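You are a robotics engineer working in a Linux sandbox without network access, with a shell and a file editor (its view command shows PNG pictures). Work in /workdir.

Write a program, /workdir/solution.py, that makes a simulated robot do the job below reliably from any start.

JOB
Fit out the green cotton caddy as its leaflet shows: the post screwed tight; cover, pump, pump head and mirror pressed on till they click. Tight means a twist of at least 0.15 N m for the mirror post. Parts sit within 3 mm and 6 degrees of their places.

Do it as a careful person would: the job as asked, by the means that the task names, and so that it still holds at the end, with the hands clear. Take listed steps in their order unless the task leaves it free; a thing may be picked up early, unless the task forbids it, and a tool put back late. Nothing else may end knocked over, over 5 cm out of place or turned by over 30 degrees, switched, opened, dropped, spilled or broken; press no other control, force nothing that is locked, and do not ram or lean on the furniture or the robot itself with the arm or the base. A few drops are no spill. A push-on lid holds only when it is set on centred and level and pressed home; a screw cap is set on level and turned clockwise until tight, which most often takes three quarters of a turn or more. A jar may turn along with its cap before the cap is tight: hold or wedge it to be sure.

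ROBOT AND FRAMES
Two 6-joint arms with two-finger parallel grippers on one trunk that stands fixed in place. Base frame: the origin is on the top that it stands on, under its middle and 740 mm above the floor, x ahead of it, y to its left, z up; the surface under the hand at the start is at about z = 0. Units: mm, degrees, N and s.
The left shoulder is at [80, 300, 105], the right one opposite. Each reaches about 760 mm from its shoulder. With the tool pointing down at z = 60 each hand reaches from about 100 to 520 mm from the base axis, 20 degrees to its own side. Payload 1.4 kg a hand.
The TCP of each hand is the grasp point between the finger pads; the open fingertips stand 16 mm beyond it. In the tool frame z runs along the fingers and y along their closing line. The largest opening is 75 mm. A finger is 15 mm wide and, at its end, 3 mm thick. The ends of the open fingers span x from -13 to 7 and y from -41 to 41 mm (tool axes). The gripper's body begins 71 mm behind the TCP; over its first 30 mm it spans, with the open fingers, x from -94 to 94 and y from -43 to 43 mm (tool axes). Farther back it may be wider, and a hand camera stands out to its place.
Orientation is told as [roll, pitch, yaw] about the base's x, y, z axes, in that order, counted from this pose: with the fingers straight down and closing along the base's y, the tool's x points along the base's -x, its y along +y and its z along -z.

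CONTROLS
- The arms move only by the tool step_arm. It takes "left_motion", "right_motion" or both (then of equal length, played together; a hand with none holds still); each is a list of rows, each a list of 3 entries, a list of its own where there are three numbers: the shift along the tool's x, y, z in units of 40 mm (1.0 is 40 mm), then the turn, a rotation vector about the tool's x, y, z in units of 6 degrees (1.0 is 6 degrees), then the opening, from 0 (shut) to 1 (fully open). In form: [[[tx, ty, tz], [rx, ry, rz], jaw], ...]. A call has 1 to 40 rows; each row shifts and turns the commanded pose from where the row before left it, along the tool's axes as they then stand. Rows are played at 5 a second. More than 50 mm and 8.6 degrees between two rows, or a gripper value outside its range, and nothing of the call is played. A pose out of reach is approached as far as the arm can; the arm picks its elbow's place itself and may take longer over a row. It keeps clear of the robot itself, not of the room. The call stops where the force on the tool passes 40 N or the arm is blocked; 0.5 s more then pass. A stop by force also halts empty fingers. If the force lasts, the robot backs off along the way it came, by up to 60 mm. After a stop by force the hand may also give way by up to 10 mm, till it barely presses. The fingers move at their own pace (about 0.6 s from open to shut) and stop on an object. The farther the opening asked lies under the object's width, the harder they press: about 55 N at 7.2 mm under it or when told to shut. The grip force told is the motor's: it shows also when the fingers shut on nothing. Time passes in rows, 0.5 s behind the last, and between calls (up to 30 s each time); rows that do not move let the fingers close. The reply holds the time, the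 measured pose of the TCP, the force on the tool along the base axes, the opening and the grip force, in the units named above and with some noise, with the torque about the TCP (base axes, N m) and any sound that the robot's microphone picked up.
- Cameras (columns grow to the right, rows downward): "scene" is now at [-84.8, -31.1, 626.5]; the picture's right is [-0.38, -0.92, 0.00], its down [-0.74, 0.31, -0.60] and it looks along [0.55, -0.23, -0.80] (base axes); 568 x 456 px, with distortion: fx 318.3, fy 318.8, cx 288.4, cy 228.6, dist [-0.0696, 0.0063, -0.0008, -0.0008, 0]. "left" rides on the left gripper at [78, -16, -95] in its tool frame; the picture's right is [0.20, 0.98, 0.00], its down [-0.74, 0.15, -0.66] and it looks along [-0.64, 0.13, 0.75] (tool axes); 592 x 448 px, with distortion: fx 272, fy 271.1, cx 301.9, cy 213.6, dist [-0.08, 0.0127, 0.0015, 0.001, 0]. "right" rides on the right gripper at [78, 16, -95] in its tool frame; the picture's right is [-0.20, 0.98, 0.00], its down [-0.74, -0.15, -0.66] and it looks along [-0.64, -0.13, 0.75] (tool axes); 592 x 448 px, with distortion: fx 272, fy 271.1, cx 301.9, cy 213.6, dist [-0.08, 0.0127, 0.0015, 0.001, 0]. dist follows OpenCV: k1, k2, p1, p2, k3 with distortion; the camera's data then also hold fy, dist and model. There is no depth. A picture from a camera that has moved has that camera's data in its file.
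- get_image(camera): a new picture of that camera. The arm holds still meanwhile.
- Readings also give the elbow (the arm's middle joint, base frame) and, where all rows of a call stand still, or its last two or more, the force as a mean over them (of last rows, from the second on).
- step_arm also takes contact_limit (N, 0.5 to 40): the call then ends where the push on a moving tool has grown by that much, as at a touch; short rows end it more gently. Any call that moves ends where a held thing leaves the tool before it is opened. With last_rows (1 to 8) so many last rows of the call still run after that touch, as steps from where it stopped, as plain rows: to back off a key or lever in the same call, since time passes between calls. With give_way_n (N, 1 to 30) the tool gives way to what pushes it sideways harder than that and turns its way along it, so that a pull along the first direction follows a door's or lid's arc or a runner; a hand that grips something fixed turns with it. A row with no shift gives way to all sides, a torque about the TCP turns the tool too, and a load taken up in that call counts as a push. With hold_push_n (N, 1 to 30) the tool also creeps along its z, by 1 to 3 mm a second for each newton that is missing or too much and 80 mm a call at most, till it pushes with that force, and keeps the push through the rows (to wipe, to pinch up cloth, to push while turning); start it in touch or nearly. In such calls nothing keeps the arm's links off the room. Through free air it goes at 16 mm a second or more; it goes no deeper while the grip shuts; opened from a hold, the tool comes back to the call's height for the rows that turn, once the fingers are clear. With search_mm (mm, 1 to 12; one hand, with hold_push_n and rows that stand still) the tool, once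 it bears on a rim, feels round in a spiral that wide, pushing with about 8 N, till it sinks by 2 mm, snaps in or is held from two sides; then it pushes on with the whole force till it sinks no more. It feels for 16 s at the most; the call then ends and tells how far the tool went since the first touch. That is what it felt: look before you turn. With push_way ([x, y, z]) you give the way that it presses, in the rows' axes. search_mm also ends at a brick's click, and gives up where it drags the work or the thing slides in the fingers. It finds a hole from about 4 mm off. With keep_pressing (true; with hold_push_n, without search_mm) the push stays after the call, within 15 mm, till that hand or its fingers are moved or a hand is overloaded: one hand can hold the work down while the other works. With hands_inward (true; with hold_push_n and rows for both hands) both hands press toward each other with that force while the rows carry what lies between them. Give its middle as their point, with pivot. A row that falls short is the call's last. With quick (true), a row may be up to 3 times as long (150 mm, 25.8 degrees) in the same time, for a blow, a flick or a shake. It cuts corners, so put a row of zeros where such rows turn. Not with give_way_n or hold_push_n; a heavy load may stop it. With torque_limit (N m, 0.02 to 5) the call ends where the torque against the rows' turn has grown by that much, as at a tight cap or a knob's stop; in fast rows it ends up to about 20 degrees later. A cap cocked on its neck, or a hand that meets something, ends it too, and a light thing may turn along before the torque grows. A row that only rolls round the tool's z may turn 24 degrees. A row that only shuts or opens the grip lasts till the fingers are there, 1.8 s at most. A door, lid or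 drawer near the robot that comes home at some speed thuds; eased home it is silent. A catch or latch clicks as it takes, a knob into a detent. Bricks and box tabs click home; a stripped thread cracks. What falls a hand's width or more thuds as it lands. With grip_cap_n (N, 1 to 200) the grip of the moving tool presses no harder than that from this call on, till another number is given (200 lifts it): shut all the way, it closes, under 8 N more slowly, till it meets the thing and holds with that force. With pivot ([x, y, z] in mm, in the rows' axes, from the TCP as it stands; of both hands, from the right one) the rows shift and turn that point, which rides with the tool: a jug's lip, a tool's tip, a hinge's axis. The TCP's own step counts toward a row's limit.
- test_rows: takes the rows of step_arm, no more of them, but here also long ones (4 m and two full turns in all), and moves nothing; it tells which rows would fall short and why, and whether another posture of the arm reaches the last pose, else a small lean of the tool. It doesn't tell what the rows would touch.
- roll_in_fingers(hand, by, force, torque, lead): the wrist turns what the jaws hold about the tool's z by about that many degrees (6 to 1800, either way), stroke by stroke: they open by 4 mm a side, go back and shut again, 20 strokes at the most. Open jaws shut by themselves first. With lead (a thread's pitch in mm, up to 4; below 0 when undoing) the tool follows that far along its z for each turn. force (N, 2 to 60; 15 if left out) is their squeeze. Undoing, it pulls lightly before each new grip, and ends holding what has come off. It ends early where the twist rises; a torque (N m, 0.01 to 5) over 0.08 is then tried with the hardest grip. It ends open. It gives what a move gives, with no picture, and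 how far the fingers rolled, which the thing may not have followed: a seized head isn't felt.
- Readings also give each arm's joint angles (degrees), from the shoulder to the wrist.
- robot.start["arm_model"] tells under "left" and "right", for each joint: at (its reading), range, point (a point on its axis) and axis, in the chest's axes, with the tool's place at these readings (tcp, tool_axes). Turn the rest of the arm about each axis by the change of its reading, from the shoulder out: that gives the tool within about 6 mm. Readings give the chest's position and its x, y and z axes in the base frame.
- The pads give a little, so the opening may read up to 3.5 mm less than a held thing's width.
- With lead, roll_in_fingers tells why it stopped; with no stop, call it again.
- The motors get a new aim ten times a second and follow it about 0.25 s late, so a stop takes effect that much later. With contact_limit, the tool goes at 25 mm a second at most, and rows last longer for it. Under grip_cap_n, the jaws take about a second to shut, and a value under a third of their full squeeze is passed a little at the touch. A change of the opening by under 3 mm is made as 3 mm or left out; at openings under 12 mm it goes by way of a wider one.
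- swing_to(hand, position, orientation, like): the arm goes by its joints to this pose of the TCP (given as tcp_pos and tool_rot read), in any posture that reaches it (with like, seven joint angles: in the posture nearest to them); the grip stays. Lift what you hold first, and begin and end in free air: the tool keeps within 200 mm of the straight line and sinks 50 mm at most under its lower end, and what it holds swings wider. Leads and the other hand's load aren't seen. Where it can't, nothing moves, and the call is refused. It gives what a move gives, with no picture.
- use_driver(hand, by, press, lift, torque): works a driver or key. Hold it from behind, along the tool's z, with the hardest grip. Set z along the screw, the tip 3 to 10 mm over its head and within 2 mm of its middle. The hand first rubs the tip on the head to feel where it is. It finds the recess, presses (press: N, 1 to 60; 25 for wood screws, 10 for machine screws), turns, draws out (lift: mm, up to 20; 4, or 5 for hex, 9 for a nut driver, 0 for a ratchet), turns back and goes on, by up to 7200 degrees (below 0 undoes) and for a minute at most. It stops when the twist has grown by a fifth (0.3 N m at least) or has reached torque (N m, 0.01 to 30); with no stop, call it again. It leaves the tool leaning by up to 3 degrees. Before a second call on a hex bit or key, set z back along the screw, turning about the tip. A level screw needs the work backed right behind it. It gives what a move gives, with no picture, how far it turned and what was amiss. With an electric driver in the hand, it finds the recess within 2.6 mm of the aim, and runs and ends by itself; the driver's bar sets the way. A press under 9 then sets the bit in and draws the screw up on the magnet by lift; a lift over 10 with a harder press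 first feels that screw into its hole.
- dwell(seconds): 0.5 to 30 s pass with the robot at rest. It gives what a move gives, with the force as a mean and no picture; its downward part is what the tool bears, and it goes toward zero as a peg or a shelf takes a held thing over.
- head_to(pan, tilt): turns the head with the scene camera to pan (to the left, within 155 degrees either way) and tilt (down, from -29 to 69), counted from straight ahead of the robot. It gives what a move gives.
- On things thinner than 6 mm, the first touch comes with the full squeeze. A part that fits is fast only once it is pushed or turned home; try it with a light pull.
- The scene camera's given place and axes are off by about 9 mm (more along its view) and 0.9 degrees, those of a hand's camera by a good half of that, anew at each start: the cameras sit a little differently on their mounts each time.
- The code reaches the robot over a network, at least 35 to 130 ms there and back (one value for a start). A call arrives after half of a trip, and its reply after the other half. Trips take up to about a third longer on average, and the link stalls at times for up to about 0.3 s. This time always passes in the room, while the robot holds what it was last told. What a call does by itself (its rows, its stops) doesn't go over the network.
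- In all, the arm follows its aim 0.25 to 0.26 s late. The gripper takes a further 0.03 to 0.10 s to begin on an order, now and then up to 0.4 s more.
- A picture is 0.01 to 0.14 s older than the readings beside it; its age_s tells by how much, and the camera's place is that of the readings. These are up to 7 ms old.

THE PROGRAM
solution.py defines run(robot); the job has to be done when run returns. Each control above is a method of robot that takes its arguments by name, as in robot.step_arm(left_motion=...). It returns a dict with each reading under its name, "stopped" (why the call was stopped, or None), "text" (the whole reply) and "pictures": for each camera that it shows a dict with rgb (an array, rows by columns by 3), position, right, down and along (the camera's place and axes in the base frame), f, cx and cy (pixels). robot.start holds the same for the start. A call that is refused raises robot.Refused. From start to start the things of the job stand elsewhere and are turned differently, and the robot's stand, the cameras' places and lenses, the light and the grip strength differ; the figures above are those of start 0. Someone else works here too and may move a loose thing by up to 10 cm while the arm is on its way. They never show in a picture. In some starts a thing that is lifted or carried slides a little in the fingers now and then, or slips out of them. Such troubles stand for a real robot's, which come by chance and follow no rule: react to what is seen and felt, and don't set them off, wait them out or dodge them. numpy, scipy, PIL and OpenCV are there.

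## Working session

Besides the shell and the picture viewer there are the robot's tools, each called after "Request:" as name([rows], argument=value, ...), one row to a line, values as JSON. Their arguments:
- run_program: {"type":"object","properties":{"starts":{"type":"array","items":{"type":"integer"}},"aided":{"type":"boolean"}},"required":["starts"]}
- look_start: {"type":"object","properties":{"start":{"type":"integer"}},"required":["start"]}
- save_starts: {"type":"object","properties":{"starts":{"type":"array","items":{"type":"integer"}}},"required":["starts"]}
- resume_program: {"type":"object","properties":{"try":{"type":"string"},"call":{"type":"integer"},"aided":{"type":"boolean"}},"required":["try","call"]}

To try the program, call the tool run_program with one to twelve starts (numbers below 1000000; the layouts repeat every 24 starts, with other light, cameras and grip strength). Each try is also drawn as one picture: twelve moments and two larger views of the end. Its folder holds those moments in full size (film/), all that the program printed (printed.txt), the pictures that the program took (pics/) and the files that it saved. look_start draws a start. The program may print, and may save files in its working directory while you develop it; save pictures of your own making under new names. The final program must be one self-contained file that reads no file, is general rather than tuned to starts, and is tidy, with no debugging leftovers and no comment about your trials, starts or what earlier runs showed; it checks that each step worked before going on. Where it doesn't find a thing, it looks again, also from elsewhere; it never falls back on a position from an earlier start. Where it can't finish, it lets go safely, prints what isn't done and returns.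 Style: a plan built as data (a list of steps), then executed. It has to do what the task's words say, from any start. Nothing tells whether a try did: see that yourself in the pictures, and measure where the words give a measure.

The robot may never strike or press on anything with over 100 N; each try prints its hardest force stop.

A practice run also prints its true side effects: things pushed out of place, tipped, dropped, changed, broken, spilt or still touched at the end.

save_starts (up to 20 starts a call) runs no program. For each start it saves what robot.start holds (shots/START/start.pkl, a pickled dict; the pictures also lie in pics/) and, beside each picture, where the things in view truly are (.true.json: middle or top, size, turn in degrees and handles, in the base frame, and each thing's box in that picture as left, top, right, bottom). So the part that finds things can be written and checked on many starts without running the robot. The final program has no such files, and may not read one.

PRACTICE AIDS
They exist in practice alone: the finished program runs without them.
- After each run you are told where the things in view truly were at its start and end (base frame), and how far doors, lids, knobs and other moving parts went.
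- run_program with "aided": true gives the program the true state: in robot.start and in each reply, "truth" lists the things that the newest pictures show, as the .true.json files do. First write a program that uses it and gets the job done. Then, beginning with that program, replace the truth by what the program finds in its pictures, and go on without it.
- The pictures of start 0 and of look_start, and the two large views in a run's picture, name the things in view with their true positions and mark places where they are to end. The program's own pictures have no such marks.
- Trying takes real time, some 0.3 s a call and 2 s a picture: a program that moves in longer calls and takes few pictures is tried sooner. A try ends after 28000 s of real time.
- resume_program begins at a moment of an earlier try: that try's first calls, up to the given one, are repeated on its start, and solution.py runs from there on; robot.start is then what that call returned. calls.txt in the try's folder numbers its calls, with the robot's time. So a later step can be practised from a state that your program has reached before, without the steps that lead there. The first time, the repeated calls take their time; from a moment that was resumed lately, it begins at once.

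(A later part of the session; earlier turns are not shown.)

```bash
cd /workdir; python dev/final.py; sed -n 1,520p solution.py
```

```text
1936 lines
used once ['run']
unknown set()
"""Fit out the cotton caddy as its leaflet shows.

The things are found by matching shape models to the pictures. Each arm is first calibrated against the caddy.
Then PLAN is worked off: a part is fetched, measured in the fingers, set in its place and checked there.
Lengths are in mm and angles in degrees; a pose is a 4 x 4 matrix.
"""
from collections import namedtuple
from contextlib import suppress
from itertools import product

import cv2
import numpy as np
from numpy.linalg import inv, norm
from scipy.optimize import LinearConstraint, least_squares, milp
from scipy.spatial.transform import Rotation


class Trouble(Exception):
    """Something did not go as it should."""


# ---------------------------------------------------------------- poses

def pose(place=(0, 0, 0), turn=(0, 0, 0)):
    """The pose with this place and this rotation vector (or matrix); both may be stacks."""
    place, turn = np.asarray(place, float), np.asarray(turn, float)
    if turn.shape != (3, 3):
        turn = Rotation.from_rotvec(turn, degrees=True).as_matrix()
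    result = np.zeros(np.broadcast_shapes(place.shape[:-1], turn.shape[:-2]) + (4, 4))
    result[..., :3, :3], result[..., :3, 3], result[..., 3, 3] = turn, place, 1
    return result


def spin(axis, angle):
    """A turn about the x, y or z axis (0, 1, 2); the angle may be an array."""
    angle = np.radians(angle)
    result = np.tile(np.eye(4), np.shape(angle) + (1, 1))
    a, b = (axis + 1) % 3, (axis + 2) % 3
    result[..., a, a] = result[..., b, b] = np.cos(angle)
    result[..., b, a], result[..., a, b] = np.sin(angle), -np.sin(angle)
    return result


def twist(frame):
    """The place and the rotation vector of a pose, as six numbers."""
    return np.concatenate([frame[..., :3, 3], Rotation.from_matrix(frame[..., :3, :3]).as_rotvec(degrees=True)], -1)


def untwist(six):
    return pose(six[:3], six[3:])


def moved(frame, points):
    return points @ frame[:3, :3].T + frame[:3, 3]


def raised(frame, height):
    return pose((0, 0, height)) @ frame


def flattened(frame, level=0):
    return pose((*frame[:2, 3], level), (0, 0, heading(frame)))


def apart(a, b):
    """The level distance between two poses."""
    return norm((a - b)[:2, 3])


def heading(frame):
    return np.degrees(np.arctan2(frame[1, 0], frame[0, 0]))


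def lean(frame):
    """How far the z axis of a pose is from upright."""
    return np.degrees(np.arccos(np.clip(frame[2, 2], -1, 1)))


def lies(frame):
    return lean(frame) > 45


def wrap(angle, period=360):
    return (angle + period / 2) % period - period / 2


def unit(vectors):
    return vectors / (norm(vectors, axis=-1, keepdims=True) + 1e-9)


def between(start, end, step=25, turn=6):
    """Poses on the straight way from start (left out) to end."""
    shift, angle = end[:3, 3] - start[:3, 3], twist(inv(start) @ end)[3:]
    count = int(max(1, np.ceil(norm(shift) / step), np.ceil(norm(angle) / turn)))
    return [pose(shift * k) @ start @ pose(turn=angle * k) for k in np.arange(1, count + 1) / count]


# ---------------------------------------------------------------- shapes

def compass(angles):
    return np.stack([np.cos(angles), np.sin(angles)], -1)


class Solid:
    """A convex piece between two level sections, each (z, half x, half y, corner radius, middle x, middle y).

    A bore is a hole, open at its top. rims tells whether the lower and the upper section show as edges.
    """
    AROUND = np.linspace(0, 2 * np.pi, 145) + 1e-4

    def __init__(self, low, high, paint, bore=False, rims=(True, True), frame=np.eye(4)):
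        self.low, self.high = np.array(low, float), np.array(high, float)
        self.paint, self.bore, self.rims, self.frame = paint, bore, rims, frame
        caps = [[0, 0, -1, low[0]], [0, 0, 1, -high[0]]]
        self.planes = np.vstack([self.walls(self.AROUND[:-1:6]), caps]) @ inv(frame)
        self.fine_walls = self.walls(self.AROUND)

    def placed(self, frame):
        return Solid(self.low, self.high, self.paint, self.bore, self.rims, frame @ self.frame)

    def points(self, angles, share):
        """The wall's points that face these ways, this share of the way up."""
        z, hx, hy, corner, x, y = self.low + share * (self.high - self.low)
        ways = compass(angles)
        flat = np.sign(ways) * [hx - corner, hy - corner] + corner * ways + [x, y]
        return np.c_[flat, np.full(len(flat), z)]

    def walls(self, angles):
        """The wall's tangent planes: a point lies outside where plane . (x, y, z, 1) > 0."""
        ways, low, high = compass(angles), self.points(angles, 0), self.points(angles, 1)
        normals = unit(np.c_[ways, -((high - low)[:, :2] * ways).sum(1) / (self.high[0] - self.low[0])])
        return np.c_[normals, -(normals * low).sum(1)]

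    def ring(self, share, spacing):
        """Points evenly spread round a section, and the ways that they face."""
        line = self.points(self.AROUND, share)
        length = np.r_[0, np.cumsum(norm(np.diff(line, axis=0), axis=1))]
        count = max(12, int(length[-1] / spacing))
        at = (np.arange(count) + .5) / count * length[-1]
        return np.stack([np.interp(at, length, c) for c in line.T], 1), np.interp(at, length, self.AROUND)

    def levels(self, spacing):
        count = max(1, round((self.high[0] - self.low[0]) / spacing))
        return (np.arange(count) + .5) / count

    def edges(self, eye, spacing):
        """The edges turned to the eye, as rows: point, way along, way out of the material, 1 on the outline."""
        eye = np.r_[moved(inv(self.frame), eye), 1]
        rows = [np.zeros((0, 10))]
        for share, cap_seen in ((0, eye[2] < self.low[0]), (1, eye[2] > self.high[0])):
            if not self.rims[share]:
                continue
            points, angles = self.ring(share, spacing)
            walls = self.walls(angles)
            facing = walls @ eye / norm(eye[:3] - points, axis=1)
            outline = ((facing > 0) != cap_seen) & (not self.bore)
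            shown = (facing < -.25) | bool(share) if self.bore else (facing > 0) | cap_seen
            shown = shown & (outline | (abs(facing) > .12) | (facing > 0) & self.bore)
            outward = walls[:, :3] * (-1 if self.bore else 1) + [0, 0, 2 * share - 1]
            along = np.c_[compass(angles + np.pi / 2), 0 * angles]
            rows.append(np.c_[points, along, outward, outline][shown])
        facing = self.fine_walls @ eye
        for k in np.flatnonzero(facing[1:] * facing[:-1] < 0) if not self.bore else ():
            angle = self.AROUND[k:k + 1] + np.diff(self.AROUND[:2]) * facing[k] / (facing[k] - facing[k + 1])
            low, high = self.points(angle, 0)[0], self.points(angle, 1)[0]
            for share in self.levels(spacing):
                rows.append([np.r_[low + share * (high - low), unit(high - low), self.fine_walls[k, :3], 1]])
        rows = np.vstack(rows)
        turn = self.frame[:3, :3].T
        return np.c_[moved(self.frame, rows[:, :3]), rows[:, 3:6] @ turn, rows[:, 6:9] @ turn, rows[:, 9]]

    def skin(self, spacing):
        """Points spread over the surface, as rows: point, normal."""
        rows = []
        for share in self.levels(spacing):
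            points, angles = self.ring(share, spacing)
            rows.append(np.c_[points, self.walls(angles)[:, :3]])
        for share, section in enumerate((self.low, self.high)):
            middle, count = section[[4, 5, 0]], max(1, round(min(section[1:3]) / spacing))
            for scale in (np.arange(count) + .5) / count:
                points = middle + scale * (self.ring(share, spacing / scale)[0] - middle)
                rows.append(np.c_[points, np.tile([0, 0, 2 * share - 1], (len(points), 1))])
        rows = np.vstack(rows)
        return np.c_[moved(self.frame, rows[:, :3]), rows[:, 3:] @ self.frame[:3, :3].T]


def drum(z0, z1, r0, paint, r1=None, at=(0, 0), **more):
    r1 = r1 or r0
    return Solid((z0, r0, r0, r0, *at), (z1, r1, r1, r1, *at), paint, **more)


def block(z0, z1, hx, hy, paint, corner=.5, at=(0, 0), **more):
    return Solid((z0, hx, hy, corner, *at), (z1, hx, hy, corner, *at), paint, **more)


def hidden(points, eye, planes):
    """Which points the solids with these planes (solids x planes x 4) hide from the eye."""
    if not len(planes):
        return np.zeros(len(points), bool)
    here = np.einsum('spk,nk->nsp', planes[..., :3], points, optimize=True) + planes[..., 3] + .35
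    there = planes[..., :3] @ eye + planes[..., 3] + .35
    crossing = here / np.where(here == there, 1e-9, here - there)
    enter = np.where(here > 0, np.where(there > 0, 2, crossing), 0).max(2)
    leave = np.where((here <= 0) & (there > 0), crossing, 1).min(2)
    return (enter < leave).any(1)


class Shape:
    """A thing's solids, in its own frame: the origin is the middle of its foot, z is its axis."""

    def __init__(self, *solids):
        self.solids, self.paints = solids, np.array([s.paint for s in solids])
        self.planes = np.array([s.planes for s in solids if not s.bore])
        self.opaque = self.planes[[s.paint != 'clear' for s in solids if not s.bore]]
        self.hull = np.vstack([moved(s.frame, s.ring(share, 6)[0]) for s in solids if not s.bore
                               for share in np.r_[0, s.levels(8), 1]])
        self.height, self.radius = self.hull[:, 2].max(), norm(self.hull[:, :2], axis=1).max()
        self.skins = [s.skin(max(4, self.radius / 7)) for s in solids]

    def loaded(self, parts):
        """This shape with other shapes on it, given as pairs of shape and pose."""
        return Shape(*self.solids, *[s.placed(frame) for shape, frame in parts for s in shape.solids if not s.bore])

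    def middle(self, frame):
        """The point on the table under this shape's middle, as a pose."""
        return pose((*moved(frame, np.array([0, 0, self.height / 2]))[:2], 0))

    def bottom(self, frame):
        return moved(frame, self.hull)[:, 2].min()

    def tipped(self, tilt):
        """The pose in which the shape touches the table at this tilt, with its middle over the origin."""
        frame = spin(1, tilt) @ pose((0, 0, -self.height / 2))
        return raised(frame, -self.bottom(frame))

    def lying(self):
        return min(map(self.tipped, range(85, 96)), key=lambda frame: moved(frame, self.hull)[:, 2].mean())

    def in_sight(self, points, eye):
        """Which of its points the thing itself leaves in sight; those in a bore are seen through its mouth."""
        points = points.copy()
        for solid in self.solids:
            if solid.bore and eye[2] > solid.high[0]:
                rise = (solid.high[0] + .4 - points[:, 2:]) / (eye[2] - points[:, 2:] + 1e-9)
                mouth = points + (eye - points) * rise
                inside = (np.c_[points, np.ones(len(points))] @ solid.planes.T).max(1) < .1
                inside &= (np.c_[mouth, np.ones(len(points))] @ solid.planes[:-2].T).max(1) < .1
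                points[inside] = mouth[inside]
        return ~hidden(points, eye, self.opaque)

    def edges(self, eye, spacing):
        """The edges in sight (rows as Solid.edges gives them) and the number of each one's solid."""
        rows = [s.edges(eye, spacing) for s in self.solids]
        owners, rows = np.repeat(np.arange(len(rows)), [len(r) for r in rows]), np.vstack(rows)
        shown = self.in_sight(rows[:, :3], eye)
        beyond = rows[:, :3] + 1.5 * unit(rows[:, 6:9])
        rows[:, 9] *= ~hidden(beyond + unit(beyond - eye) * 300, eye, self.planes)
        return rows[shown], owners[shown]

    def faces(self, eye):
        """Points of the surface in sight, and the number of each one's solid."""
        rows = [skin[(unit(eye - skin[:, :3]) * skin[:, 3:]).sum(1) > (2 if s.bore else .3), :3]
                for s, skin in zip(self.solids, self.skins)]
        owners, points = np.repeat(np.arange(len(rows)), [len(r) for r in rows]), np.vstack(rows)
        shown = self.in_sight(points, eye)
        return points[shown], owners[shown]


def hand_shape(opening):
    """Both fingers as the hand's camera sees them, in the tool's frame."""
    levels = [(-61, -92, 31), (-43, -60, 19.3), (-23, -35, 10.9), (-3, -20.7, 5), (9, -11, 2.9), (13, -4, 2.6)]
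    solids = []
    for side in (1, -1):
        cuts = [(z, (6.6 - back) / 2, thick / 2, .3, (6.6 + back) / 2, side * (opening + thick) / 2)
                for z, back, thick in levels]
        solids += [Solid(a, b, 'black', rims=(False, b is cuts[-1])) for a, b in zip(cuts, cuts[1:])]
    return Shape(*solids)


def spatula_shape():
    cuts = [(z, half, 2, .5, 0, 0) for z, half in ((0, 6.2), (60, 6.2), (68.3, 8.9), (81.4, 8.9), (87.7, 4.9))]
    return Shape(*[Solid(a, b, 'orange', rims=(a is cuts[0], b is cuts[-1])) for a, b in zip(cuts, cuts[1:])])


SMOOTH = (False, False)
DISC = pose((0, 0, 48)) @ spin(0, 90)
SHAPES = {
    'caddy': Shape(block(0, 17.1, 135, 42.9, 'green', 13),
                   drum(4.2, 17.1, 29.8, 'green', at=(-97, 0), bore=True),
                   drum(4.2, 17.1, 27.8, 'green', at=(-28, 0), bore=True),
                   block(4.2, 17.1, 20.9, 20.9, 'green', at=(34, 0), bore=True),
                   drum(4.2, 17.1, 6.2, 'green', at=(79, -28.2), bore=True, rims=(False, True)),
                   block(4.2, 17.1, 7, 2.4, 'green', at=(114, -28.2), bore=True, rims=(False, True)),
                   drum(17.1, 31, 2.5, 'brass', at=(99, 13))),
    'rack': Shape(block(0, 43.5, 104, 23, 'wood', 1)),
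    'dish': Shape(drum(0, 12.3, 25.7, 'pink'), drum(2.5, 12.3, 23, 'pink', bore=True)),
    'post': Shape(drum(0, 12.2, 11.9, 'brass'), drum(12.2, 69.3, 4.8, 'brass'), drum(69.3, 87, 10.7, 'brass'),
                  drum(87, 96, 2.8, 'brass')),
    'bottle': Shape(block(0, 57, 19.6, 19.6, 'amber', 1.5), drum(57, 68.3, 10.4, 'amber'),
                    drum(57, 68.3, 5.6, 'amber', bore=True, rims=(False, True))),
    'pot': Shape(drum(0, 29.5, 26.8, 'wood'), drum(29.5, 39, 24.3, 'wood'), drum(3, 39, 21.4, 'wood', bore=True)),
    'tube': Shape(drum(0, 77.5, 28.8, 'clear')),
    'pads': Shape(drum(0, 29, 25, 'cotton')),
    'bundle': Shape(drum(0, 19, 18.5, 'cotton', rims=(True, False)), drum(19, 52.5, 20.2, 'blue'),
                    drum(52.5, 71.5, 18.5, 'cotton', rims=(False, True))),
    'pump': Shape(drum(0, 40, 2, 'white'), drum(40, 54.2, 14.5, 'white'), drum(54.2, 60.2, 6.2, 'white'),
                  drum(60.2, 68.5, 3.8, 'white')),
    'cover': Shape(drum(0, 53.3, 26.8, 'clear')),
    'head': Shape(drum(0, 12.4, 9, 'black'), drum(12.4, 20.6, 16.8, 'black')),
    'lid': Shape(drum(0, 7, 25, 'wood'), drum(7, 12.5, 28.8, 'wood'), drum(12.5, 27.2, 8.7, 'wood')),
    'spatula': spatula_shape(),
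    'brush': Shape(drum(0, 62, 5.6, 'purple'), drum(62, 77, 6.5, 'brass'),
                   drum(77, 95.7, 6.8, 'tan', 11.6, rims=SMOOTH), drum(95.7, 101.4, 11.6, 'tan', 10.7, rims=SMOOTH),
                   drum(101.4, 107, 10.7, 'tan', 3.9, rims=SMOOTH)),
    'mirror': Shape(drum(0, 17, 6.8, 'black', rims=(True, False)), drum(-4.7, 4.7, 31.6, 'black', frame=DISC),
                    drum(-5.2, 5.2, 28.7, 'glass', frame=DISC)),
    'leaflet': Shape(block(0, 303, 1.5, 211, 'white', frame=spin(1, 33))),
    'cup': Shape(drum(0, 50, 22, 'teal')),
    # the room that a hand and its wrist need to turn the post
    'swing': Shape(drum(125, 300, 105, 'black'), drum(190, 330, 80, 'black', at=(55, 0))),
}


# ---------------------------------------------------------------- the plan

# A grip: the width between the fingers, the height on the part's axis at which they meet it, how far beyond the TCP
# that is, the squeeze (N), and the turns about the axis (None: any) and sideways rolls that leave it the same grip.
Grip = namedtuple('Grip', 'width height depth force turns rolls', defaults=(None, (0,)))
GRIPS = {
    'dish': Grip(52, 11, 10, 20),
    'post': Grip(22, 78, 3, 30),
    'pot': Grip(54, 27, 7, 25),
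    'bottle': Grip(40, 47, 3, 30, (0, 90, 180, 270)),
    'tube': Grip(58, 66, 2, 15),
    'pads': Grip(50, 25, 8, 6),
    'bundle': Grip(41, 57, 3, 12),
    'pump': Grip(29, 50.5, 9, 50),
    'cover': Grip(54, 42, 3, 30),
    'head': Grip(34, 16.5, 6, 50),
    'lid': Grip(18, 22.5, 8, 20),
    'spatula': Grip(4, 72, 2, 25, (0, 180)),
    'brush': Grip(23, 95, 2, 20),
    'mirror': Grip(64, 48, 0, 50, (90, 270), (0, 12, -12, 24, -24)),
}

# A step: the part, the thing that takes it, its seat in that thing's frame, the heights over the seat at which it has
# to pass a rim, and how it is finished: set down, let slide down a tube, pressed till it clicks or screwed tight.
Step = namedtuple('Step', 'part host seat rims finish')
PLAN = [
    Step('dish', 'caddy', (99, 13, 19), (13,), 'set'),
    Step('post', 'caddy', (99, 13, 22.4), (10,), 'screw'),
    Step('pot', 'caddy', (-28, 0, 5), (13,), 'set'),
    Step('bottle', 'caddy', (34, 0, 5), (13,), 'set'),
    Step('tube', 'caddy', (-97, 0, 5), (13,), 'set'),
    Step('pads 1', 'tube', (0, 0, 4), (74,), 'slide'),
    Step('pads 2', 'tube', (0, 0, 34), (44,), 'slide'),
    Step('bundle', 'pot', (0, 0, 4), (36,), 'set'),
    Step('pump', 'bottle', (0, 0, 18), (51, 11), 'press'),
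    Step('cover', 'pot', (0, 0, 30), (46, 10), 'press'),
    Step('head', 'pump', (0, 0, 61), (9,), 'press'),
    Step('lid', 'tube', (0, 0, 71), (7,), 'set'),
    Step('spatula', 'caddy', (114, -28.2, 3), (15,), 'set'),
    Step('brush', 'caddy', (79, -28.2, 3), (15,), 'set'),
    Step('mirror', 'post', (0, 0, 87), (10,), 'press'),
]
PLAY = {'tube': .6, 'pot': .8, 'bottle': 1.2, 'pump': 1.3, 'post': .8}   # how far a host may stand off its seat
WELLS = {'tube': 29.8, 'pot': 27.8, 'bottle': 20.9}     # half the width of each part's well
CADDY_SIDE, CADDY_TOP, RACK_TOP = 42.9, 17.1, 44
RACK_SEATS = {'pump': pose((-78, 0, 4)), 'brush': pose((-28, 0, 24)), 'spatula': pose((22, 0, 24)),
              'mirror': pose((79, 0, 44), (0, 0, 90))}


# ---------------------------------------------------------------- pictures

TABLE = np.float32([131, 107, 78])
# The ranges of log brightness, log red / green and log blue / green, where the table has the colour TABLE.
PAINTS = {
    'green': ((3.6, 5.3), (-.45, -.18), (-.28, -.06)),
    'pink': ((4.1, 5.4), (.22, .48), (-.07, .12)),
    'brass': ((3.4, 5.0), (.2, .55), (-2.2, -.58)),
    'amber': ((3.4, 4.9), (.38, .75), (-1.3, -.36)),
    'orange': ((3.7, 5.0), (.38, .75), (-1.3, -.44)),
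    'wood': ((3.5, 5.3), (.17, .33), (-.65, -.38)),
    'clear': ((4.3, 5.4), (-.06, .11), (-.15, .1)),
    'cotton': ((4.6, 6.0), (-.05, .05), (-.05, .07)),
    'white': ((4.5, 6.0), (-.05, .06), (-.07, .07)),
    'blue': ((4.0, 5.1), (-.5, -.15), (.08, .35)),
    'purple': ((3.6, 4.7), (.22, .6), (.1, .8)),
    'tan': ((4.0, 5.0), (.13, .26), (-.19, -.06)),
    'black': ((2.5, 4.15), (-.1, .1), (-.14, .15)),
    'teal': ((3.2, 5.0), (-2.5, -.6), (-.15, .2)),
    'table': ((3.6, 5.2), (.14, .27), (-.42, -.22)),
}
OPPONENT = np.float32([[.3, .59, .11], [.9, -.9, 0], [.35, .35, -.7]]).T
Edges = namedtuple('Edges', 'points pixels normals outline paints')
# A match: the pose; the shares of the edges that are found, of the faces that have their colour and of those that
# show the bare table instead; the number of the edge points in sight, and their share.
Match = namedtuple('Match', 'pose edges colour bare seen share')


def sample(image, pixels):
    """The image's values at these pixels; zero outside it."""
    flat = pixels.reshape(-1, 2).astype(np.float32)
    padded = np.vstack([flat, np.zeros((512 - len(flat) % 512, 2), np.float32)]).reshape(-1, 512, 2)
    values = cv2.remap(image, padded, None, cv2.INTER_LINEAR).reshape((-1,) + image.shape[2:])
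    return values[:len(flat)].reshape(pixels.shape[:-1] + image.shape[2:])


def blur(image, sigma):
    return cv2.GaussianBlur(image, (0, 0), sigma)


class Picture:
    """A picture, the pose of its camera and the solids in the way: the robot's own, and all that are known."""

    def __init__(self, data, camera, usual_gain=None):
        self.data, self.camera, self.maps = data, camera, {}
        self.own = self.blockers = np.zeros((0, 26, 4))
        self.rgb = blur(data['rgb'].astype(np.float32), .6)
        self.gain = self.table_gain(usual_gain)
        self.rgb *= self.gain
        self.tone = self.rgb @ OPPONENT
        logs = np.log(blur(self.rgb, .6) + 6)
        self.hue = np.dstack([logs.mean(2), logs[..., 0] - logs[..., 1], logs[..., 2] - logs[..., 1]])
        gx, gy = (cv2.Sobel(self.tone, -1, k, 1 - k, scale=1 / 8) for k in (1, 0))
        xx, xy, yy = (gx * gx).sum(2), (gx * gy).sum(2), (gy * gy).sum(2)
        self.lines = np.dstack([xx - yy, 2 * xy]) / (blur(xx + yy, 1.2) * 1.5 + 9)[..., None]

    def table_gain(self, usual):
        """The gains that give the table top its known colour; the usual ones where too little of it shows."""
        spots = np.mgrid[140:500:6, -400:240:6, 0:1].reshape(3, -1).T
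        colours = sample(self.rgb, self.project(spots)) + 1
        red, green, blue = colours.T
        wooden = (red > .95 * green) & (red > 1.25 * blue) & (red < 1.7 * green) & (green < 1.9 * blue)
        if usual is not None:
            off = np.log(colours * usual / TABLE)
            wooden &= (abs(off[:, 1]) < .4) & (np.ptp(off, axis=1) < .12)
        if wooden.sum() >= 500:
            return TABLE / np.median(colours[wooden], 0)
        if usual is None:
            raise Trouble('the table is not in the picture')
        return usual

    def project(self, points, frame=np.eye(4)):
        seen = moved(inv(self.camera) @ frame, points)
        x, y = np.moveaxis(seen[..., :2] / np.maximum(seen[..., 2:], 1), -1, 0)
        k1, k2, p1, p2 = self.data['dist'][:4]
        r2 = np.minimum(x * x + y * y, 3)
        scale = 1 + k1 * r2 + k2 * r2 * r2
        u = x * scale + 2 * p1 * x * y + p2 * (r2 + 2 * x * x)
        v = y * scale + 2 * p2 * x * y + p1 * (r2 + 2 * y * y)
        return np.stack([self.data['f'] * u + self.data['cx'], self.data['fy'] * v + self.data['cy']], -1)

    def eye(self, frame):
        return moved(inv(frame), self.camera[:3, 3])

    def covers(self, points, frame):
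        """Which points of a thing at this pose are in the picture."""
        pixels, ahead = self.project(points, frame), moved(inv(self.camera) @ frame, points)[:, 2] > 20
        return ahead & ((pixels > 4) & (pixels < np.array(self.rgb.shape[1::-1]) - 5)).all(1)

    def unblocked(self, points, frame):
        return self.covers(points, frame) & ~hidden(moved(frame, points), self.camera[:3, 3], self.blockers)

    def edges(self, shape, frame, spacing=4):
        """The edges that a shape at this pose would show, about this many pixels apart."""
        eye = self.eye(frame)
        rows, owners = shape.edges(eye, max(1.5, spacing * norm(eye - [0, 0, shape.height / 2]) / self.data['f']))
        points = rows[:, :3]
        across = unit(np.cross(rows[:, 3:6], points - eye))
        across *= np.sign((across * rows[:, 6:9]).sum(1, keepdims=True))
        pixels = self.project(points, frame)
        normals = unit(self.project(points + .1 * rows[:, 3:6], frame) - pixels)[:, ::-1] * [1, -1]
        normals *= np.sign(((self.project(points + .1 * across, frame) - pixels) * normals).sum(1, keepdims=True))
        return Edges(points, pixels, normals, rows[:, 9] > 0, shape.paints[owners])

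    def faces(self, shape, frame):
        """Points of the painted faces that a shape at this pose would show, and their paints."""
        points, owners = shape.faces(self.eye(frame))
        painted = np.isin(shape.paints[owners], list(PAINTS))
        return points[painted], shape.paints[owners][painted]

    def map(self, name, sigma=0):
        """The directions of the edges ('lines') or how well each pixel fits a paint, blurred by sigma."""
        if (name, sigma) not in self.maps:
            if sigma:
                image = blur(self.map(name), sigma)
            elif name == 'lines':
                image = self.lines
            else:
                low, high = np.float32(PAINTS[name]).T
                off = np.maximum(0, np.maximum(low - self.hue, self.hue - high)) / np.float32([.15, .03, .035])
                image = np.exp(-.5 * (off * off).sum(2))
            self.maps[name, sigma] = image
        return self.maps[name, sigma]

    def painted(self, pixels, paints, sigma=0):
        """How well these pixels fit their paints; the last axis but one runs over the paints."""
        values = np.zeros(pixels.shape[:-1])
        for paint in set(paints) & set(PAINTS):
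            values[..., paints == paint] = sample(self.map(paint, sigma), pixels[..., paints == paint, :])
        return values

    def score(self, edges, edge_pixels, face_pixels, paints, sigma):
        """How well the picture shows a thing whose edges and faces fall on these pixels; both may be stacks."""
        nx, ny = edges.normals.T
        lines = (sample(self.map('lines', sigma), edge_pixels) * np.c_[nx * nx - ny * ny, 2 * nx * ny]).sum(-1)
        outside = (edge_pixels + (2 + sigma) * edges.normals)[..., edges.outline, :]
        colour = mean(self.painted(face_pixels, paints, sigma / 2))
        spill = mean(self.painted(outside, edges.paints[edges.outline], sigma / 2))
        return (1 + sigma / 2) * mean(lines) + .7 * (colour - .7 * spill)

    def peaks(self, edges, reach):
        """Where each edge point's normal crosses edges of the picture: their offsets and strengths."""
        offsets = np.arange(-reach - 1, reach + 1.1, .5)
        line = edges.pixels + offsets[:, None, None] * edges.normals
        tone = sum(sample(self.tone, line + k * edges.normals[:, ::-1] * [1, -1]) for k in (-1.2, 0, 1.2)) / 3
        slope = norm(tone[2:] - tone[:-2], axis=2)
        before, here, after = slope[:-2], slope[1:-1], slope[2:]
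        place = offsets[2:-2, None] + .25 * (before - after) / np.minimum(before - 2 * here + after, -1e-6)
```

```bash
cd /workdir; sed -n 520,1000p solution.py
```

```text
        place = offsets[2:-2, None] + .25 * (before - after) / np.minimum(before - 2 * here + after, -1e-6)
        strength = (here >= before) & (here > after)
        strength = strength * here ** 2 / (here ** 2 + 9 + .05 * slope.max(0) ** 2)
        inside = self.painted(line[2:-2] - 2 * edges.normals, edges.paints)
        plain = ~edges.outline | (edges.paints == 'clear')
        return np.clip(place, -50, 50), strength * np.where(plain, 1, .35 + .65 * inside)


def mean(values):
    return values.sum(-1) / max(1, values.shape[-1])


class Fit:
    """Fits the pose of a shape to a picture, starting from a guess with this spread (shifts, then turns).

    The spread counts along the axes and about the origin of the pose 'about'.
    """

    def __init__(self, picture, shape, guess, spread, about=None):
        self.picture, self.shape = picture, shape
        self.about = guess if about is None else about
        self.local = inv(self.about) @ guess
        self.basis = np.diag(spread)[np.flatnonzero(spread)]
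        self.state = np.zeros(len(self.basis))

    def pose(self, change=0):
        return self.about @ untwist((self.state + change) @ self.basis) @ self.local

    def shown(self, points):
        return self.picture.unblocked(points, self.pose()) & (moved(self.pose(), points)[:, 2] > -1)

    def edges(self, spacing):
        """The edges in sight, and their share of those turned to the camera."""
        edges = self.picture.edges(self.shape, self.pose(), spacing)
        shown = self.shown(edges.points)
        return Edges(*(column[shown] for column in edges)), mean(shown)

    def faces(self):
        points, paints = self.picture.faces(self.shape, self.pose())
        shown = self.shown(points)
        return points[shown], paints[shown]

    def motion(self, points):
        """The points' pixels, and how they move with each number of the state."""
        pixels = self.picture.project(points, self.pose())
        return pixels, np.array([self.picture.project(points, self.pose(change)) - pixels
                                 for change in np.eye(len(self.state)) * .01]) * 100

    def search(self):
        """Tries many poses in a narrowing cloud."""
        random, count = np.random.default_rng(0), len(self.state)
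        cloud = np.eye(count)
        for width, sigma in ((1.2, 3), (.6, 2), (.3, 1.3), (.15, 1)):
            changes = random.multivariate_normal(np.zeros(count), cloud * width ** 2, 300 * count)
            changes[0] = 0
            (edges, _), (points, paints) = self.edges(7), self.faces()
            step = 1 + len(points) // 80
            pixels = [at + np.tensordot(changes, motion, 1)
                      for at, motion in (self.motion(edges.points), self.motion(points[::step]))]
            score = self.picture.score(edges, *pixels, paints[::step], sigma)
            best = changes[np.argsort(.02 * ((self.state + changes) ** 2).sum(1) - score)[:8 * count]]
            self.state = self.state + best[0]
            cloud = (best - best[0]).T @ (best - best[0]) / len(best) / width ** 2 * 4 + .01 * np.eye(count)

    def refine(self, sigmas):
        """Draws the shape's edges on to those of the picture; gives how well each one is met, and the share seen."""
        edges, share = self.edges(3)
        place, strength = self.picture.peaks(edges, 5)
        rates, change = (self.motion(edges.points)[1] * edges.normals).sum(2), np.zeros(len(self.state))
        for sigma in sigmas:
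            pull = strength * np.exp(-.5 * ((place - change @ rates) / sigma) ** 2)
            total = (pull.sum(0) + .15) * max(1, place.shape[1] / 50)
            stiffness = (rates * pull.sum(0) / total) @ rates.T + np.eye(len(change))
            change = np.linalg.solve(stiffness, rates @ ((pull * place).sum(0) / total) - self.state)
        self.state = self.state + change
        return (strength * np.exp(-.5 * ((place - change @ rates) / .9) ** 2)).max(0), share

    def match(self):
        self.search()
        self.refine((2, 1.5, 1.2))
        (met, share), (points, paints) = self.refine((1, .8, .6, .6)), self.faces()
        pixels = self.picture.project(points, self.pose())
        return Match(self.pose(), mean(met), mean(self.picture.painted(pixels, paints)),
                     mean(sample(self.picture.map('table'), pixels)), len(met), share)


# ---------------------------------------------------------------- arms

DOWN = spin(1, 180)
FRICTION = np.array([.3, .65, -.5, .33, .42, .33])     # the dead band of each joint, signed as it is shaken
STIFFNESS = np.array([1.4, 1.4, 1.4, .175, .175, .175])  # N m per degree
SAG = np.array([0, .04, 0, .3, .9, .2])                # degrees per N m that the encoders miss
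SETTLE = (3.6, -3.1, 2.7, -2.3, 1.9, -1.6, 1.4, -1.2, 1, -.8, .5, 0)
GENTLE = (2, -1.8, 1.6, -1.4, 1.2, -1, .8, -.5, 0)
AIM_DOUBT = np.diag([20., 20, 20, 2, 2, 2]) ** 2       # the covariance of the robot's aim when it is not known
# The usual size and spread of an arm's errors: joint zeros, its foot's pose and its camera's pose.
USUAL_ERRORS = np.r_[0, 0, 0, 1.5, 0, 0, 0, 0, -4, .15, -.8, 0, np.zeros(6)]
ERROR_SPREAD = np.r_[1, .5, .5, 2.5, 2, 2.5, 15, 15, 2.5, .25, .35, 1, 4, 4, 6, .35, .35, .35]


HAND_CORNERS = np.array([(x, y * side, z, 1) for side in (-1, 0, 1) for x, y, z in
                         ((7, 40, 16), (-13, 40, 16), (-94, 45, -60), (-94, 45, -130), (98, 34, -80), (98, 34, -125))])


def tool_pose(place, yaw, tilt=0, roll=0):
    """The tool pointing down, then tilted away from its camera, rolled sideways and turned by yaw."""
    return pose(place) @ spin(2, yaw) @ spin(0, roll) @ spin(1, -tilt) @ DOWN


def camera_pose(data):
    left, _, right = np.linalg.svd(np.array([data['right'], data['down'], data['along']]).T)
    return pose(data['position'], left @ right)


class Arm:
    """One arm. Poses are true ones, as far as it is calibrated, unless they are called nominal."""

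    def __init__(self, robot, side):
        self.robot, self.side, self.reply, self.opening, self.twin = robot, side, robot.start, 75, None
        model, self.used = robot.start['arm_model'][side], [0, 1, 3, 4, 5, 6]
        points, axes, self.limits, at = (np.array(model[key])[self.used] for key in ('point', 'axis', 'range', 'at'))
        centre = points[5] + axes[5] * ((points[4] - points[5]) @ axes[5])
        links = np.diff(np.vstack([points[1:4], centre]), axis=0)
        self.foot = pose(np.r_[points[0, :2], points[1, 2]] + robot.start['chest position'])
        self.lengths = np.r_[norm(points[1, :2] - points[0, :2]), norm(links, axis=1)]
        self.bend = np.degrees(np.arccos(unit(links[0]) @ unit(links[1]))) - at[2]
        self.limits[2, 0] = 15 - self.bend
        self.flange = pose(np.array(model['tool_axes']) @ (model['tcp'] - centre))
        self.signs = np.where([1, 0, 0, 0, 1, 1], np.sign(axes[0, 2]), 1)
        self.lose_aim()
        self.mounts = [twist(inv(self.aim) @ camera_pose(robot.start['pictures'][side]))]
        self.mount = self.camera_in_hand = untwist(self.mounts[0])
        self.errors, self.clicked, self.gains = USUAL_ERRORS.copy(), False, []

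    # ---- kinematics

    def chain(self, joints):
        """The nominal frames of the shoulder, the elbow, the two bends of the wrist and the tool."""
        q, (out, upper, fore, drop) = np.moveaxis(joints, -1, 0), self.lengths
        shoulder = self.foot @ spin(2, q[0]) @ pose((out, 0, 0)) @ spin(1, q[1])
        elbow = shoulder @ pose((0, 0, upper)) @ spin(1, q[2] + self.bend)
        wrist = elbow @ pose((0, 0, fore)) @ spin(1, q[3] - self.bend)
        side = wrist @ pose((0, 0, drop)) @ spin(0, q[4] - 90)
        return shoulder, elbow, wrist, side, side @ spin(2, q[5]) @ self.flange

    def solve(self, nominal):
        """The joint angles for a nominal pose of the tool; not numbers where it is out of reach."""
        (out, upper, fore, drop), centre = self.lengths, inv(self.foot) @ nominal @ inv(self.flange)
        swing = np.degrees(np.arctan2(centre[..., 1, 3], centre[..., 0, 3]))
        m = spin(2, -swing) @ centre
        pitch = np.arctan2(m[..., 0, 2], m[..., 2, 2]) % (2 * np.pi)
        x, z = m[..., 0, 3] - out - drop * np.sin(pitch), m[..., 2, 3] - drop * np.cos(pitch)
        cosine = (x * x + z * z - upper ** 2 - fore ** 2) / (2 * upper * fore)
        elbow = np.arccos(np.where(abs(cosine) < 1, cosine, np.nan))
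        shoulder = np.arctan2(x, z) - np.arctan2(fore * np.sin(elbow), upper + fore * np.cos(elbow))
        angles = [np.radians(swing), shoulder, elbow, pitch - shoulder - elbow,
                  np.arccos(m[..., 1, 2]), np.arctan2(m[..., 1, 0], m[..., 1, 1])]
        return np.degrees(np.stack(angles, -1)) + [0, 0, -self.bend, self.bend, 0, 0]

    def torques(self, joints, point, force):
        """The joint torques (N m) of a force on the hand at this point."""
        shoulder, elbow, wrist, side, tool = self.chain(joints)
        hinges = ((self.foot + 0 * tool, 2), (shoulder, 1), (elbow, 1), (wrist, 1), (side, 0), (side, 2))
        return np.stack([(np.cross(point - frame[..., :3, 3], force) * frame[..., :3, axis]).sum(-1)
                         for frame, axis in hinges], -1) / 1000

    def sag(self, joints):
        frames = self.chain(joints)
        at = [frame[..., :3, 3] for frame in frames[:4]] + [(frames[4] @ [-40, 0, -85, 1])[..., :3]]
        masses = (((at[0] + at[1]) / 2, 1.4), ((at[1] + at[2]) / 2, 1), ((at[2] + at[3]) / 2, .45), (at[3], .4),
                  (at[4], .7))
        return SAG * sum(self.torques(joints, point, [0, 0, -9.81 * mass]) * (np.arange(6) <= link + 1)
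                         for link, (point, mass) in enumerate(masses))

    def foot_error(self, errors):
        return self.foot @ untwist(errors[6:12]) @ inv(self.foot)

    def camera_at(self, joints, errors=None):
        errors = self.errors if errors is None else errors
        nominal = self.chain(joints + errors[:6] + self.sag(joints))[-1]
        return self.foot_error(errors) @ nominal @ self.mount @ untwist(errors[12:])

    def tool_at(self, joints):
        return self.camera_at(joints) @ inv(self.camera_in_hand)

    def joints_for(self, tool):
        camera = inv(self.foot_error(self.errors)) @ tool @ self.camera_in_hand
        joints = self.solve(camera @ inv(self.mount @ untwist(self.errors[12:]))) - self.errors[:6]
        return joints - self.sag(joints)

    def bearing(self, frame):
        """The heading from the arm's foot to a pose."""
        offset = (frame - self.foot)[:3, 3]
        return np.degrees(np.arctan2(offset[1], offset[0]))

    def margin(self, joints):
        """How many degrees the joints are from their limits; below zero where the pose cannot be had."""
        room = np.minimum(joints - self.limits[:, 0], self.limits[:, 1] - joints).min(-1)
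        shoulder, *_, tool = self.chain(joints)
        for link, length, radius in ((self.foot, (-105, 0), 60), (shoulder, (0, 260), 36)):
            corners = np.swapaxes(inv(np.nan_to_num(link) + 1e-9 * np.eye(4)) @ tool @ HAND_CORNERS.T, -1, -2)[..., :3]
            corners[..., 2] -= np.clip(corners[..., 2], *length)
            room = np.minimum(room, (norm(corners, axis=-1).min(-1) - radius) / 3)
        return np.nan_to_num(room, nan=-99)

    def calibrate(self, pictures, seen, caddy):
        """Fits the arm's errors to pictures of the caddy and its poses in their cameras; gives each one's misfit."""
        self.mount = untwist(np.mean(self.mounts, 0))
        joints = self.solve(np.array([camera_pose(data) for data in pictures]) @ inv(self.mount))

        def misfits(scaled):
            cameras = self.camera_at(joints, USUAL_ERRORS + scaled * ERROR_SPREAD)
            return twist(inv(caddy) @ cameras @ np.array(seen)) * [1, 1, 1, 2, 3, 3]

        def residuals(scaled):
            off = misfits(scaled) / .5
            return np.r_[(off / (1 + (off ** 2).mean(1, keepdims=True) / 9) ** .25).ravel(), scaled]

        best = least_squares(residuals, (self.errors - USUAL_ERRORS) / ERROR_SPREAD, max_nfev=15).x
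        self.errors = USUAL_ERRORS + best * ERROR_SPREAD
        self.camera_in_hand = self.mount @ untwist(self.errors[12:])
        return norm(misfits(best), axis=1)

    # ---- readings

    def reading(self, name):
        return np.array(self.reply[self.side + '_' + name])

    def listen(self, reply):
        self.clicked |= 'heard: snap' in reply['text']
        return reply

    def joints(self):
        turn = Rotation.from_euler('xyz', self.reading('tool_rot'), degrees=True).as_matrix()
        middle = np.array([0, 0, 0, 0, 90, 0])
        angles = middle + self.signs * (self.reading('joint angles')[self.used] - middle)
        return (self.solve(pose(self.reading('tcp_pos'), turn) @ DOWN) + angles) / 2

    def tool(self):
        return self.tool_at(self.joints())

    def planes(self):
        """The arm's links as they stand, to mind what they hide in a picture."""
        (shoulder, elbow, wrist, side, tool), (_, upper, fore, _) = self.chain(self.joints()), self.lengths
        links = ((self.foot, -105, 25, 50), (shoulder, 0, upper + 35, 40), (elbow, 0, fore, 35), (wrist, 0, 90, 35),
                 (side @ spin(1, -90), 0, 90, 35), (tool @ pose((-44, 0, 0)), -150, -60, 55),
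                 (tool @ self.camera_in_hand, -30, 10, 25))
        return np.array([drum(z0, z1, radius, 'black', frame=frame).planes for frame, z0, z1, radius in links])

    def look(self):
        """A picture of the hand's camera, with the tool's pose that goes with it."""
        data = self.listen(self.robot.get_image(camera=self.side))['pictures'][self.side]
        joints = self.solve(camera_pose(data) @ inv(self.mount))
        picture = Picture(data, self.camera_at(joints), np.median(self.gains, 0) if len(self.gains) > 4 else None)
        self.gains.append(picture.gain)
        picture.tool = self.tool_at(joints)
        picture.own = hand_shape(float(self.reading('width'))).planes @ inv(picture.tool)
        return picture

    # ---- motion

    def rows(self, path):
        """The rows that lead the aim through these joint angles, and where it then is."""
        rows, aim = [], self.aim
        for goal in self.chain(np.array(path))[-1]:
            for step in between(aim, goal, 48, 8.4):
                shift = twist(inv(aim) @ step)
                rows.append([list(shift[:3] / 40), list(shift[3:] / 6), self.opening / 75])
                aim = step
        return rows, aim

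    def clears_robot(self, joints):
        """Whether the robot lets the hand, with open fingers, come this near to its own body."""
        shift = twist(inv(self.aim) @ self.chain(joints)[-1])
        reply = self.robot.test_rows(**{self.side + '_motion': [[list(shift[:3] / 40), list(shift[3:] / 6), 1]]})
        return 'no clear posture' not in reply['text'] or 'the other arm' in reply['text']

    def send(self, rows, **options):
        self.reply = self.listen(self.robot.step_arm(**{self.side + '_motion': rows}, **options))
        return self.reply

    def play(self, path, extra=0):
        """Plays a path of joint angles, with the aim led by extra."""
        if not np.isfinite(path).all():
            raise Trouble('a pose is out of the %s hand\'s reach' % self.side)
        rows, self.aim = self.rows(path + extra)
        self.target = path[-1]
        for first in range(0, len(rows), 40):
            reply = self.send(rows[first:first + 40])
            if reply['stopped'] or 'out of reach' in reply['text']:
                self.twin.reply = reply
                self.twin.lose_aim()
                self.lose_aim()
                raise Trouble('the %s arm was stopped on its way' % self.side)

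    def lose_aim(self):
        """After a stop the robot aims both arms at where they are."""
        self.target = self.joints()
        self.aim = self.chain(self.target)[-1]
        self.doubt_aim()

    def doubt_aim(self):
        self.doubt, self.rests = AIM_DOUBT, 0

    def line(self, goal, step=20):
        """The joint angles on the straight way to a pose of the tool."""
        return self.joints_for(np.array(between(self.tool_at(self.target), goal, step)))

    def bends(self, joints, point, force=(0, 0, -1)):
        """How far the aim must lead the joints for the hand to exert this force through this point."""
        nominal = moved(inv(self.foot_error(self.errors)), point)
        return self.torques(joints + self.errors[:6], nominal, force) / STIFFNESS

    def follow(self, path, extra=0):
        """Plays a path closely, leading each joint by its friction."""
        lead, leads = np.zeros(6), []
        for change in np.diff(np.vstack([self.joints(), path]), axis=0):
            lead = np.clip(lead + 4 * change * abs(FRICTION), -.9 * abs(FRICTION), .9 * abs(FRICTION))
            leads.append(lead)
        self.play(path, extra + np.array(leads))

    def slide(self, goal, step=6):
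        self.follow(self.line(goal, step))

    def descend(self, goal):
        """Comes to a pose from just above it, so that the joints' friction errs the same way each time."""
        last = self.joints_for(np.array([raised(goal, 4.5), goal]))
        self.follow(np.vstack([self.line(raised(goal, 9), 6), last]))

    def push(self, point, forces):
        """Stays where it is and presses down through this point with one force after the other."""
        path = np.tile(self.target, (len(forces), 1))
        shakes = np.r_[np.resize([.8, -.8], len(forces) - 1), 0]
        self.play(path, np.outer(forces, self.bends(self.target, point)) + np.outer(shakes, FRICTION))

    def shake(self, goal, shakes=GENTLE):
        """Goes to a pose and ends with a dying shake, which works off the joints' friction."""
        path = self.line(goal)
        self.play(np.vstack([path[:-1], np.tile(path[-1], (len(shakes), 1))]),
                  np.outer(np.r_[np.zeros(len(path) - 1), shakes], FRICTION))

    def settle(self, goal):
        """Comes to rest at a pose in free air; what it then misses the pose by tells where the robot's aim is."""
        for _ in range(3):
            self.shake(goal, SETTLE)
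            miss = self.joints() - self.target
            if (abs(miss / FRICTION) > 2.5).any():
                self.doubt_aim()
            rates = (self.solve(np.array([untwist(way / 100) for way in np.eye(6)]) @ self.aim) - self.target).T * 100
            gain = self.doubt @ rates.T @ inv(rates @ self.doubt @ rates.T + np.diag(FRICTION / 3) ** 2)
            self.aim, self.doubt = untwist(gain @ miss) @ self.aim, self.doubt - gain @ rates @ self.doubt
            if (abs(miss / FRICTION) < 1.5).all():
                break
        self.rests += 1

    def grip(self, opening, force=200):
        """Moves the fingers and gives the width at which they stop."""
        self.opening = min(75, opening)
        self.send([[[0, 0, 0], [0, 0, 0], self.opening / 75]] * 3, grip_cap_n=force)
        return float(self.reading('width'))

    def shut(self, force):
        """Shuts the fingers, which takes a while when their force is capped."""
        self.grip(0, force)
        return self.grip(0, force)


# ---------------------------------------------------------------- the room

FAR = 60


def kind(name):
    return name.split()[0]


def body_points(side):
    """Points on the gripper's body and on its camera, in the tool's frame."""
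    lens = (80, 16 if side == 'right' else -16)
    solids = (block(-135, -58, 50, 45, 'black', at=(-43, 0)), block(-135, -104, 45, 25, 'black', at=(50, 0)),
              block(-116, -78, 19, 19, 'black', 8, lens))
    return np.vstack([np.vstack([s.skin(9)[:, :3], s.ring(1, 6)[0]]) for s in solids])


BODIES = {side: body_points(side) for side in ('left', 'right')}
FINGERS = np.vstack([hand_shape(1).hull[::2], [[x, y, 16] for x in (-6, 0, 6.7) for y in (-3.5, -.5, .5, 3.5)]])


def hand_points(arm, opening):
    fingers = FINGERS + np.sign(FINGERS) * [0, (opening - 1) / 2, 0]
    return np.vstack([fingers[::-1], BODIES[arm.side][::2]])


class Room:
    """Where the things are believed to be, and how an arm gets about among them."""

    def __init__(self, poses=(), **more):
        self.poses = dict(poses, **more)

    def blockers(self, without=()):
        return np.vstack([np.zeros((0, 26, 4))] + [SHAPES[kind(name)].opaque @ inv(frame)
                                                   for name, frame in self.poses.items() if name not in without])

    def distances(self, points, without=()):
        """How far each point is from the nearest thing, up to FAR."""
        points = np.c_[points, np.ones(len(points))]
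        result = np.full(len(points), float(FAR))
        for name, frame in self.poses.items():
            if name not in without:
                shape, local = SHAPES[kind(name)], points @ inv(frame).T
                near = (norm(local[:, :2], axis=1) < shape.radius + FAR) & (local[:, 2] < shape.height + FAR)
                for planes in shape.planes:
                    result[near] = np.minimum(result[near], (local[near] @ planes.T).max(1, initial=-FAR))
        return result

    def on_top(self, frame, name):
        """A part's pose, raised till the part is clear of the other things."""
        while self.distances(moved(frame, SHAPES[kind(name)].hull), [name]).min() < -6:
            frame = raised(frame, 4)
        return frame

    def clearance(self, arm, joints, points, without=()):
        """The least room round these points of the tool's frame, and round the arm, over a path of joint angles."""
        if arm.margin(joints).min() < 1.5:
            return -FAR
        tools, (_, elbow, wrist, side, _) = arm.tool_at(joints), arm.chain(joints)
        hand = (points @ tools[:, :3, :3].transpose(0, 2, 1) + tools[:, None, :3, 3]).reshape(-1, 3)
        links = [elbow + k * (wrist - elbow) for k in np.linspace(0, 1, 7)] + [side, side @ pose((-55, 0, 0))]
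        links = np.vstack(links)[:, :3, 3]
        return min(self.distances(hand, without).min(), 2 * (self.distances(links, without).min() - 40))

    def route(self, arm, goal, load, wanted):
        """The legs of a way to a pose of the tool, with the wanted room round it: up, across and down.

        An empty hand goes high over everything; a load, given by its points, is kept low.
        """
        ends = np.array([arm.target, arm.joints_for(goal)])
        if arm.margin(ends[1]) < 0:
            raise Trouble('a pose is out of the %s hand\'s reach' % arm.side)
        points = np.vstack([hand_points(arm, float(arm.reading('width')))] + [load] * (load is not None))
        rooms = [self.clearance(arm, end[None], points) for end in ends]
        best, levels = (-FAR, None), arm.tool_at(ends)[:, 2, 3]
        wish = max(130, levels[1]) if load is None else 0
        for height in sorted(np.arange(levels.min(), 300, 15), key=lambda h: max(h - wish, 2 * (wish - h))):
            up, down = (self.ascent(arm, end, height) for end in ends)
            if up is None or down is None:
                continue
            upright = min(wanted + 2 + self.clearance(arm, leg, points) - min(6, end)
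                          for leg, end in zip((up, down), rooms))
            for across in self.crossings(arm, up[-1], down[-1], load is not None) if upright > best[0] else ():
                floor = min((points @ tool[2, :3]).min() + tool[2, 3] for tool in arm.tool_at(across))
                room = min(self.clearance(arm, across, points), floor + 4, upright)
                if room > best[0]:
                    best = (room, [leg for leg in (up[1:], across[1:], down[-2::-1]) if len(leg)])
                if room >= wanted:
                    return best[1]
        if best[0] < 6:
            raise Trouble('there is no free way for the %s hand' % arm.side)
        return best[1]

    @staticmethod
    def ascent(arm, joints, height):
        """Joint angles that take the tool up to this height; it tilts outward where the arm needs that."""
        path, start, tilt = [joints], arm.tool_at(joints), 0
        outward = unit(start[:3, 3] - arm.foot[:3, 3])
        axis = unit(np.cross(outward, [0, 0, 1]))
        for lift in np.linspace(0, height - start[2, 3], 2 + max(0, int((height - start[2, 3]) / 20)))[1:]:
            while lift > 0:
                joints = arm.joints_for(pose(start[:3, 3] + [0, 0, lift], axis * tilt) @ pose(turn=start[:3, :3]))
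                if arm.margin(joints) >= 2.5:
                    path.append(joints)
                    break
                tilt += 2
                if tilt > 30:
                    return None

    @staticmethod
    def sweep(arm, start, end, step=25, pull=0):
        """Joint angles from start to end; pull draws the arm in and up on the way."""
        ends = arm.tool_at(np.array([start, end]))
```

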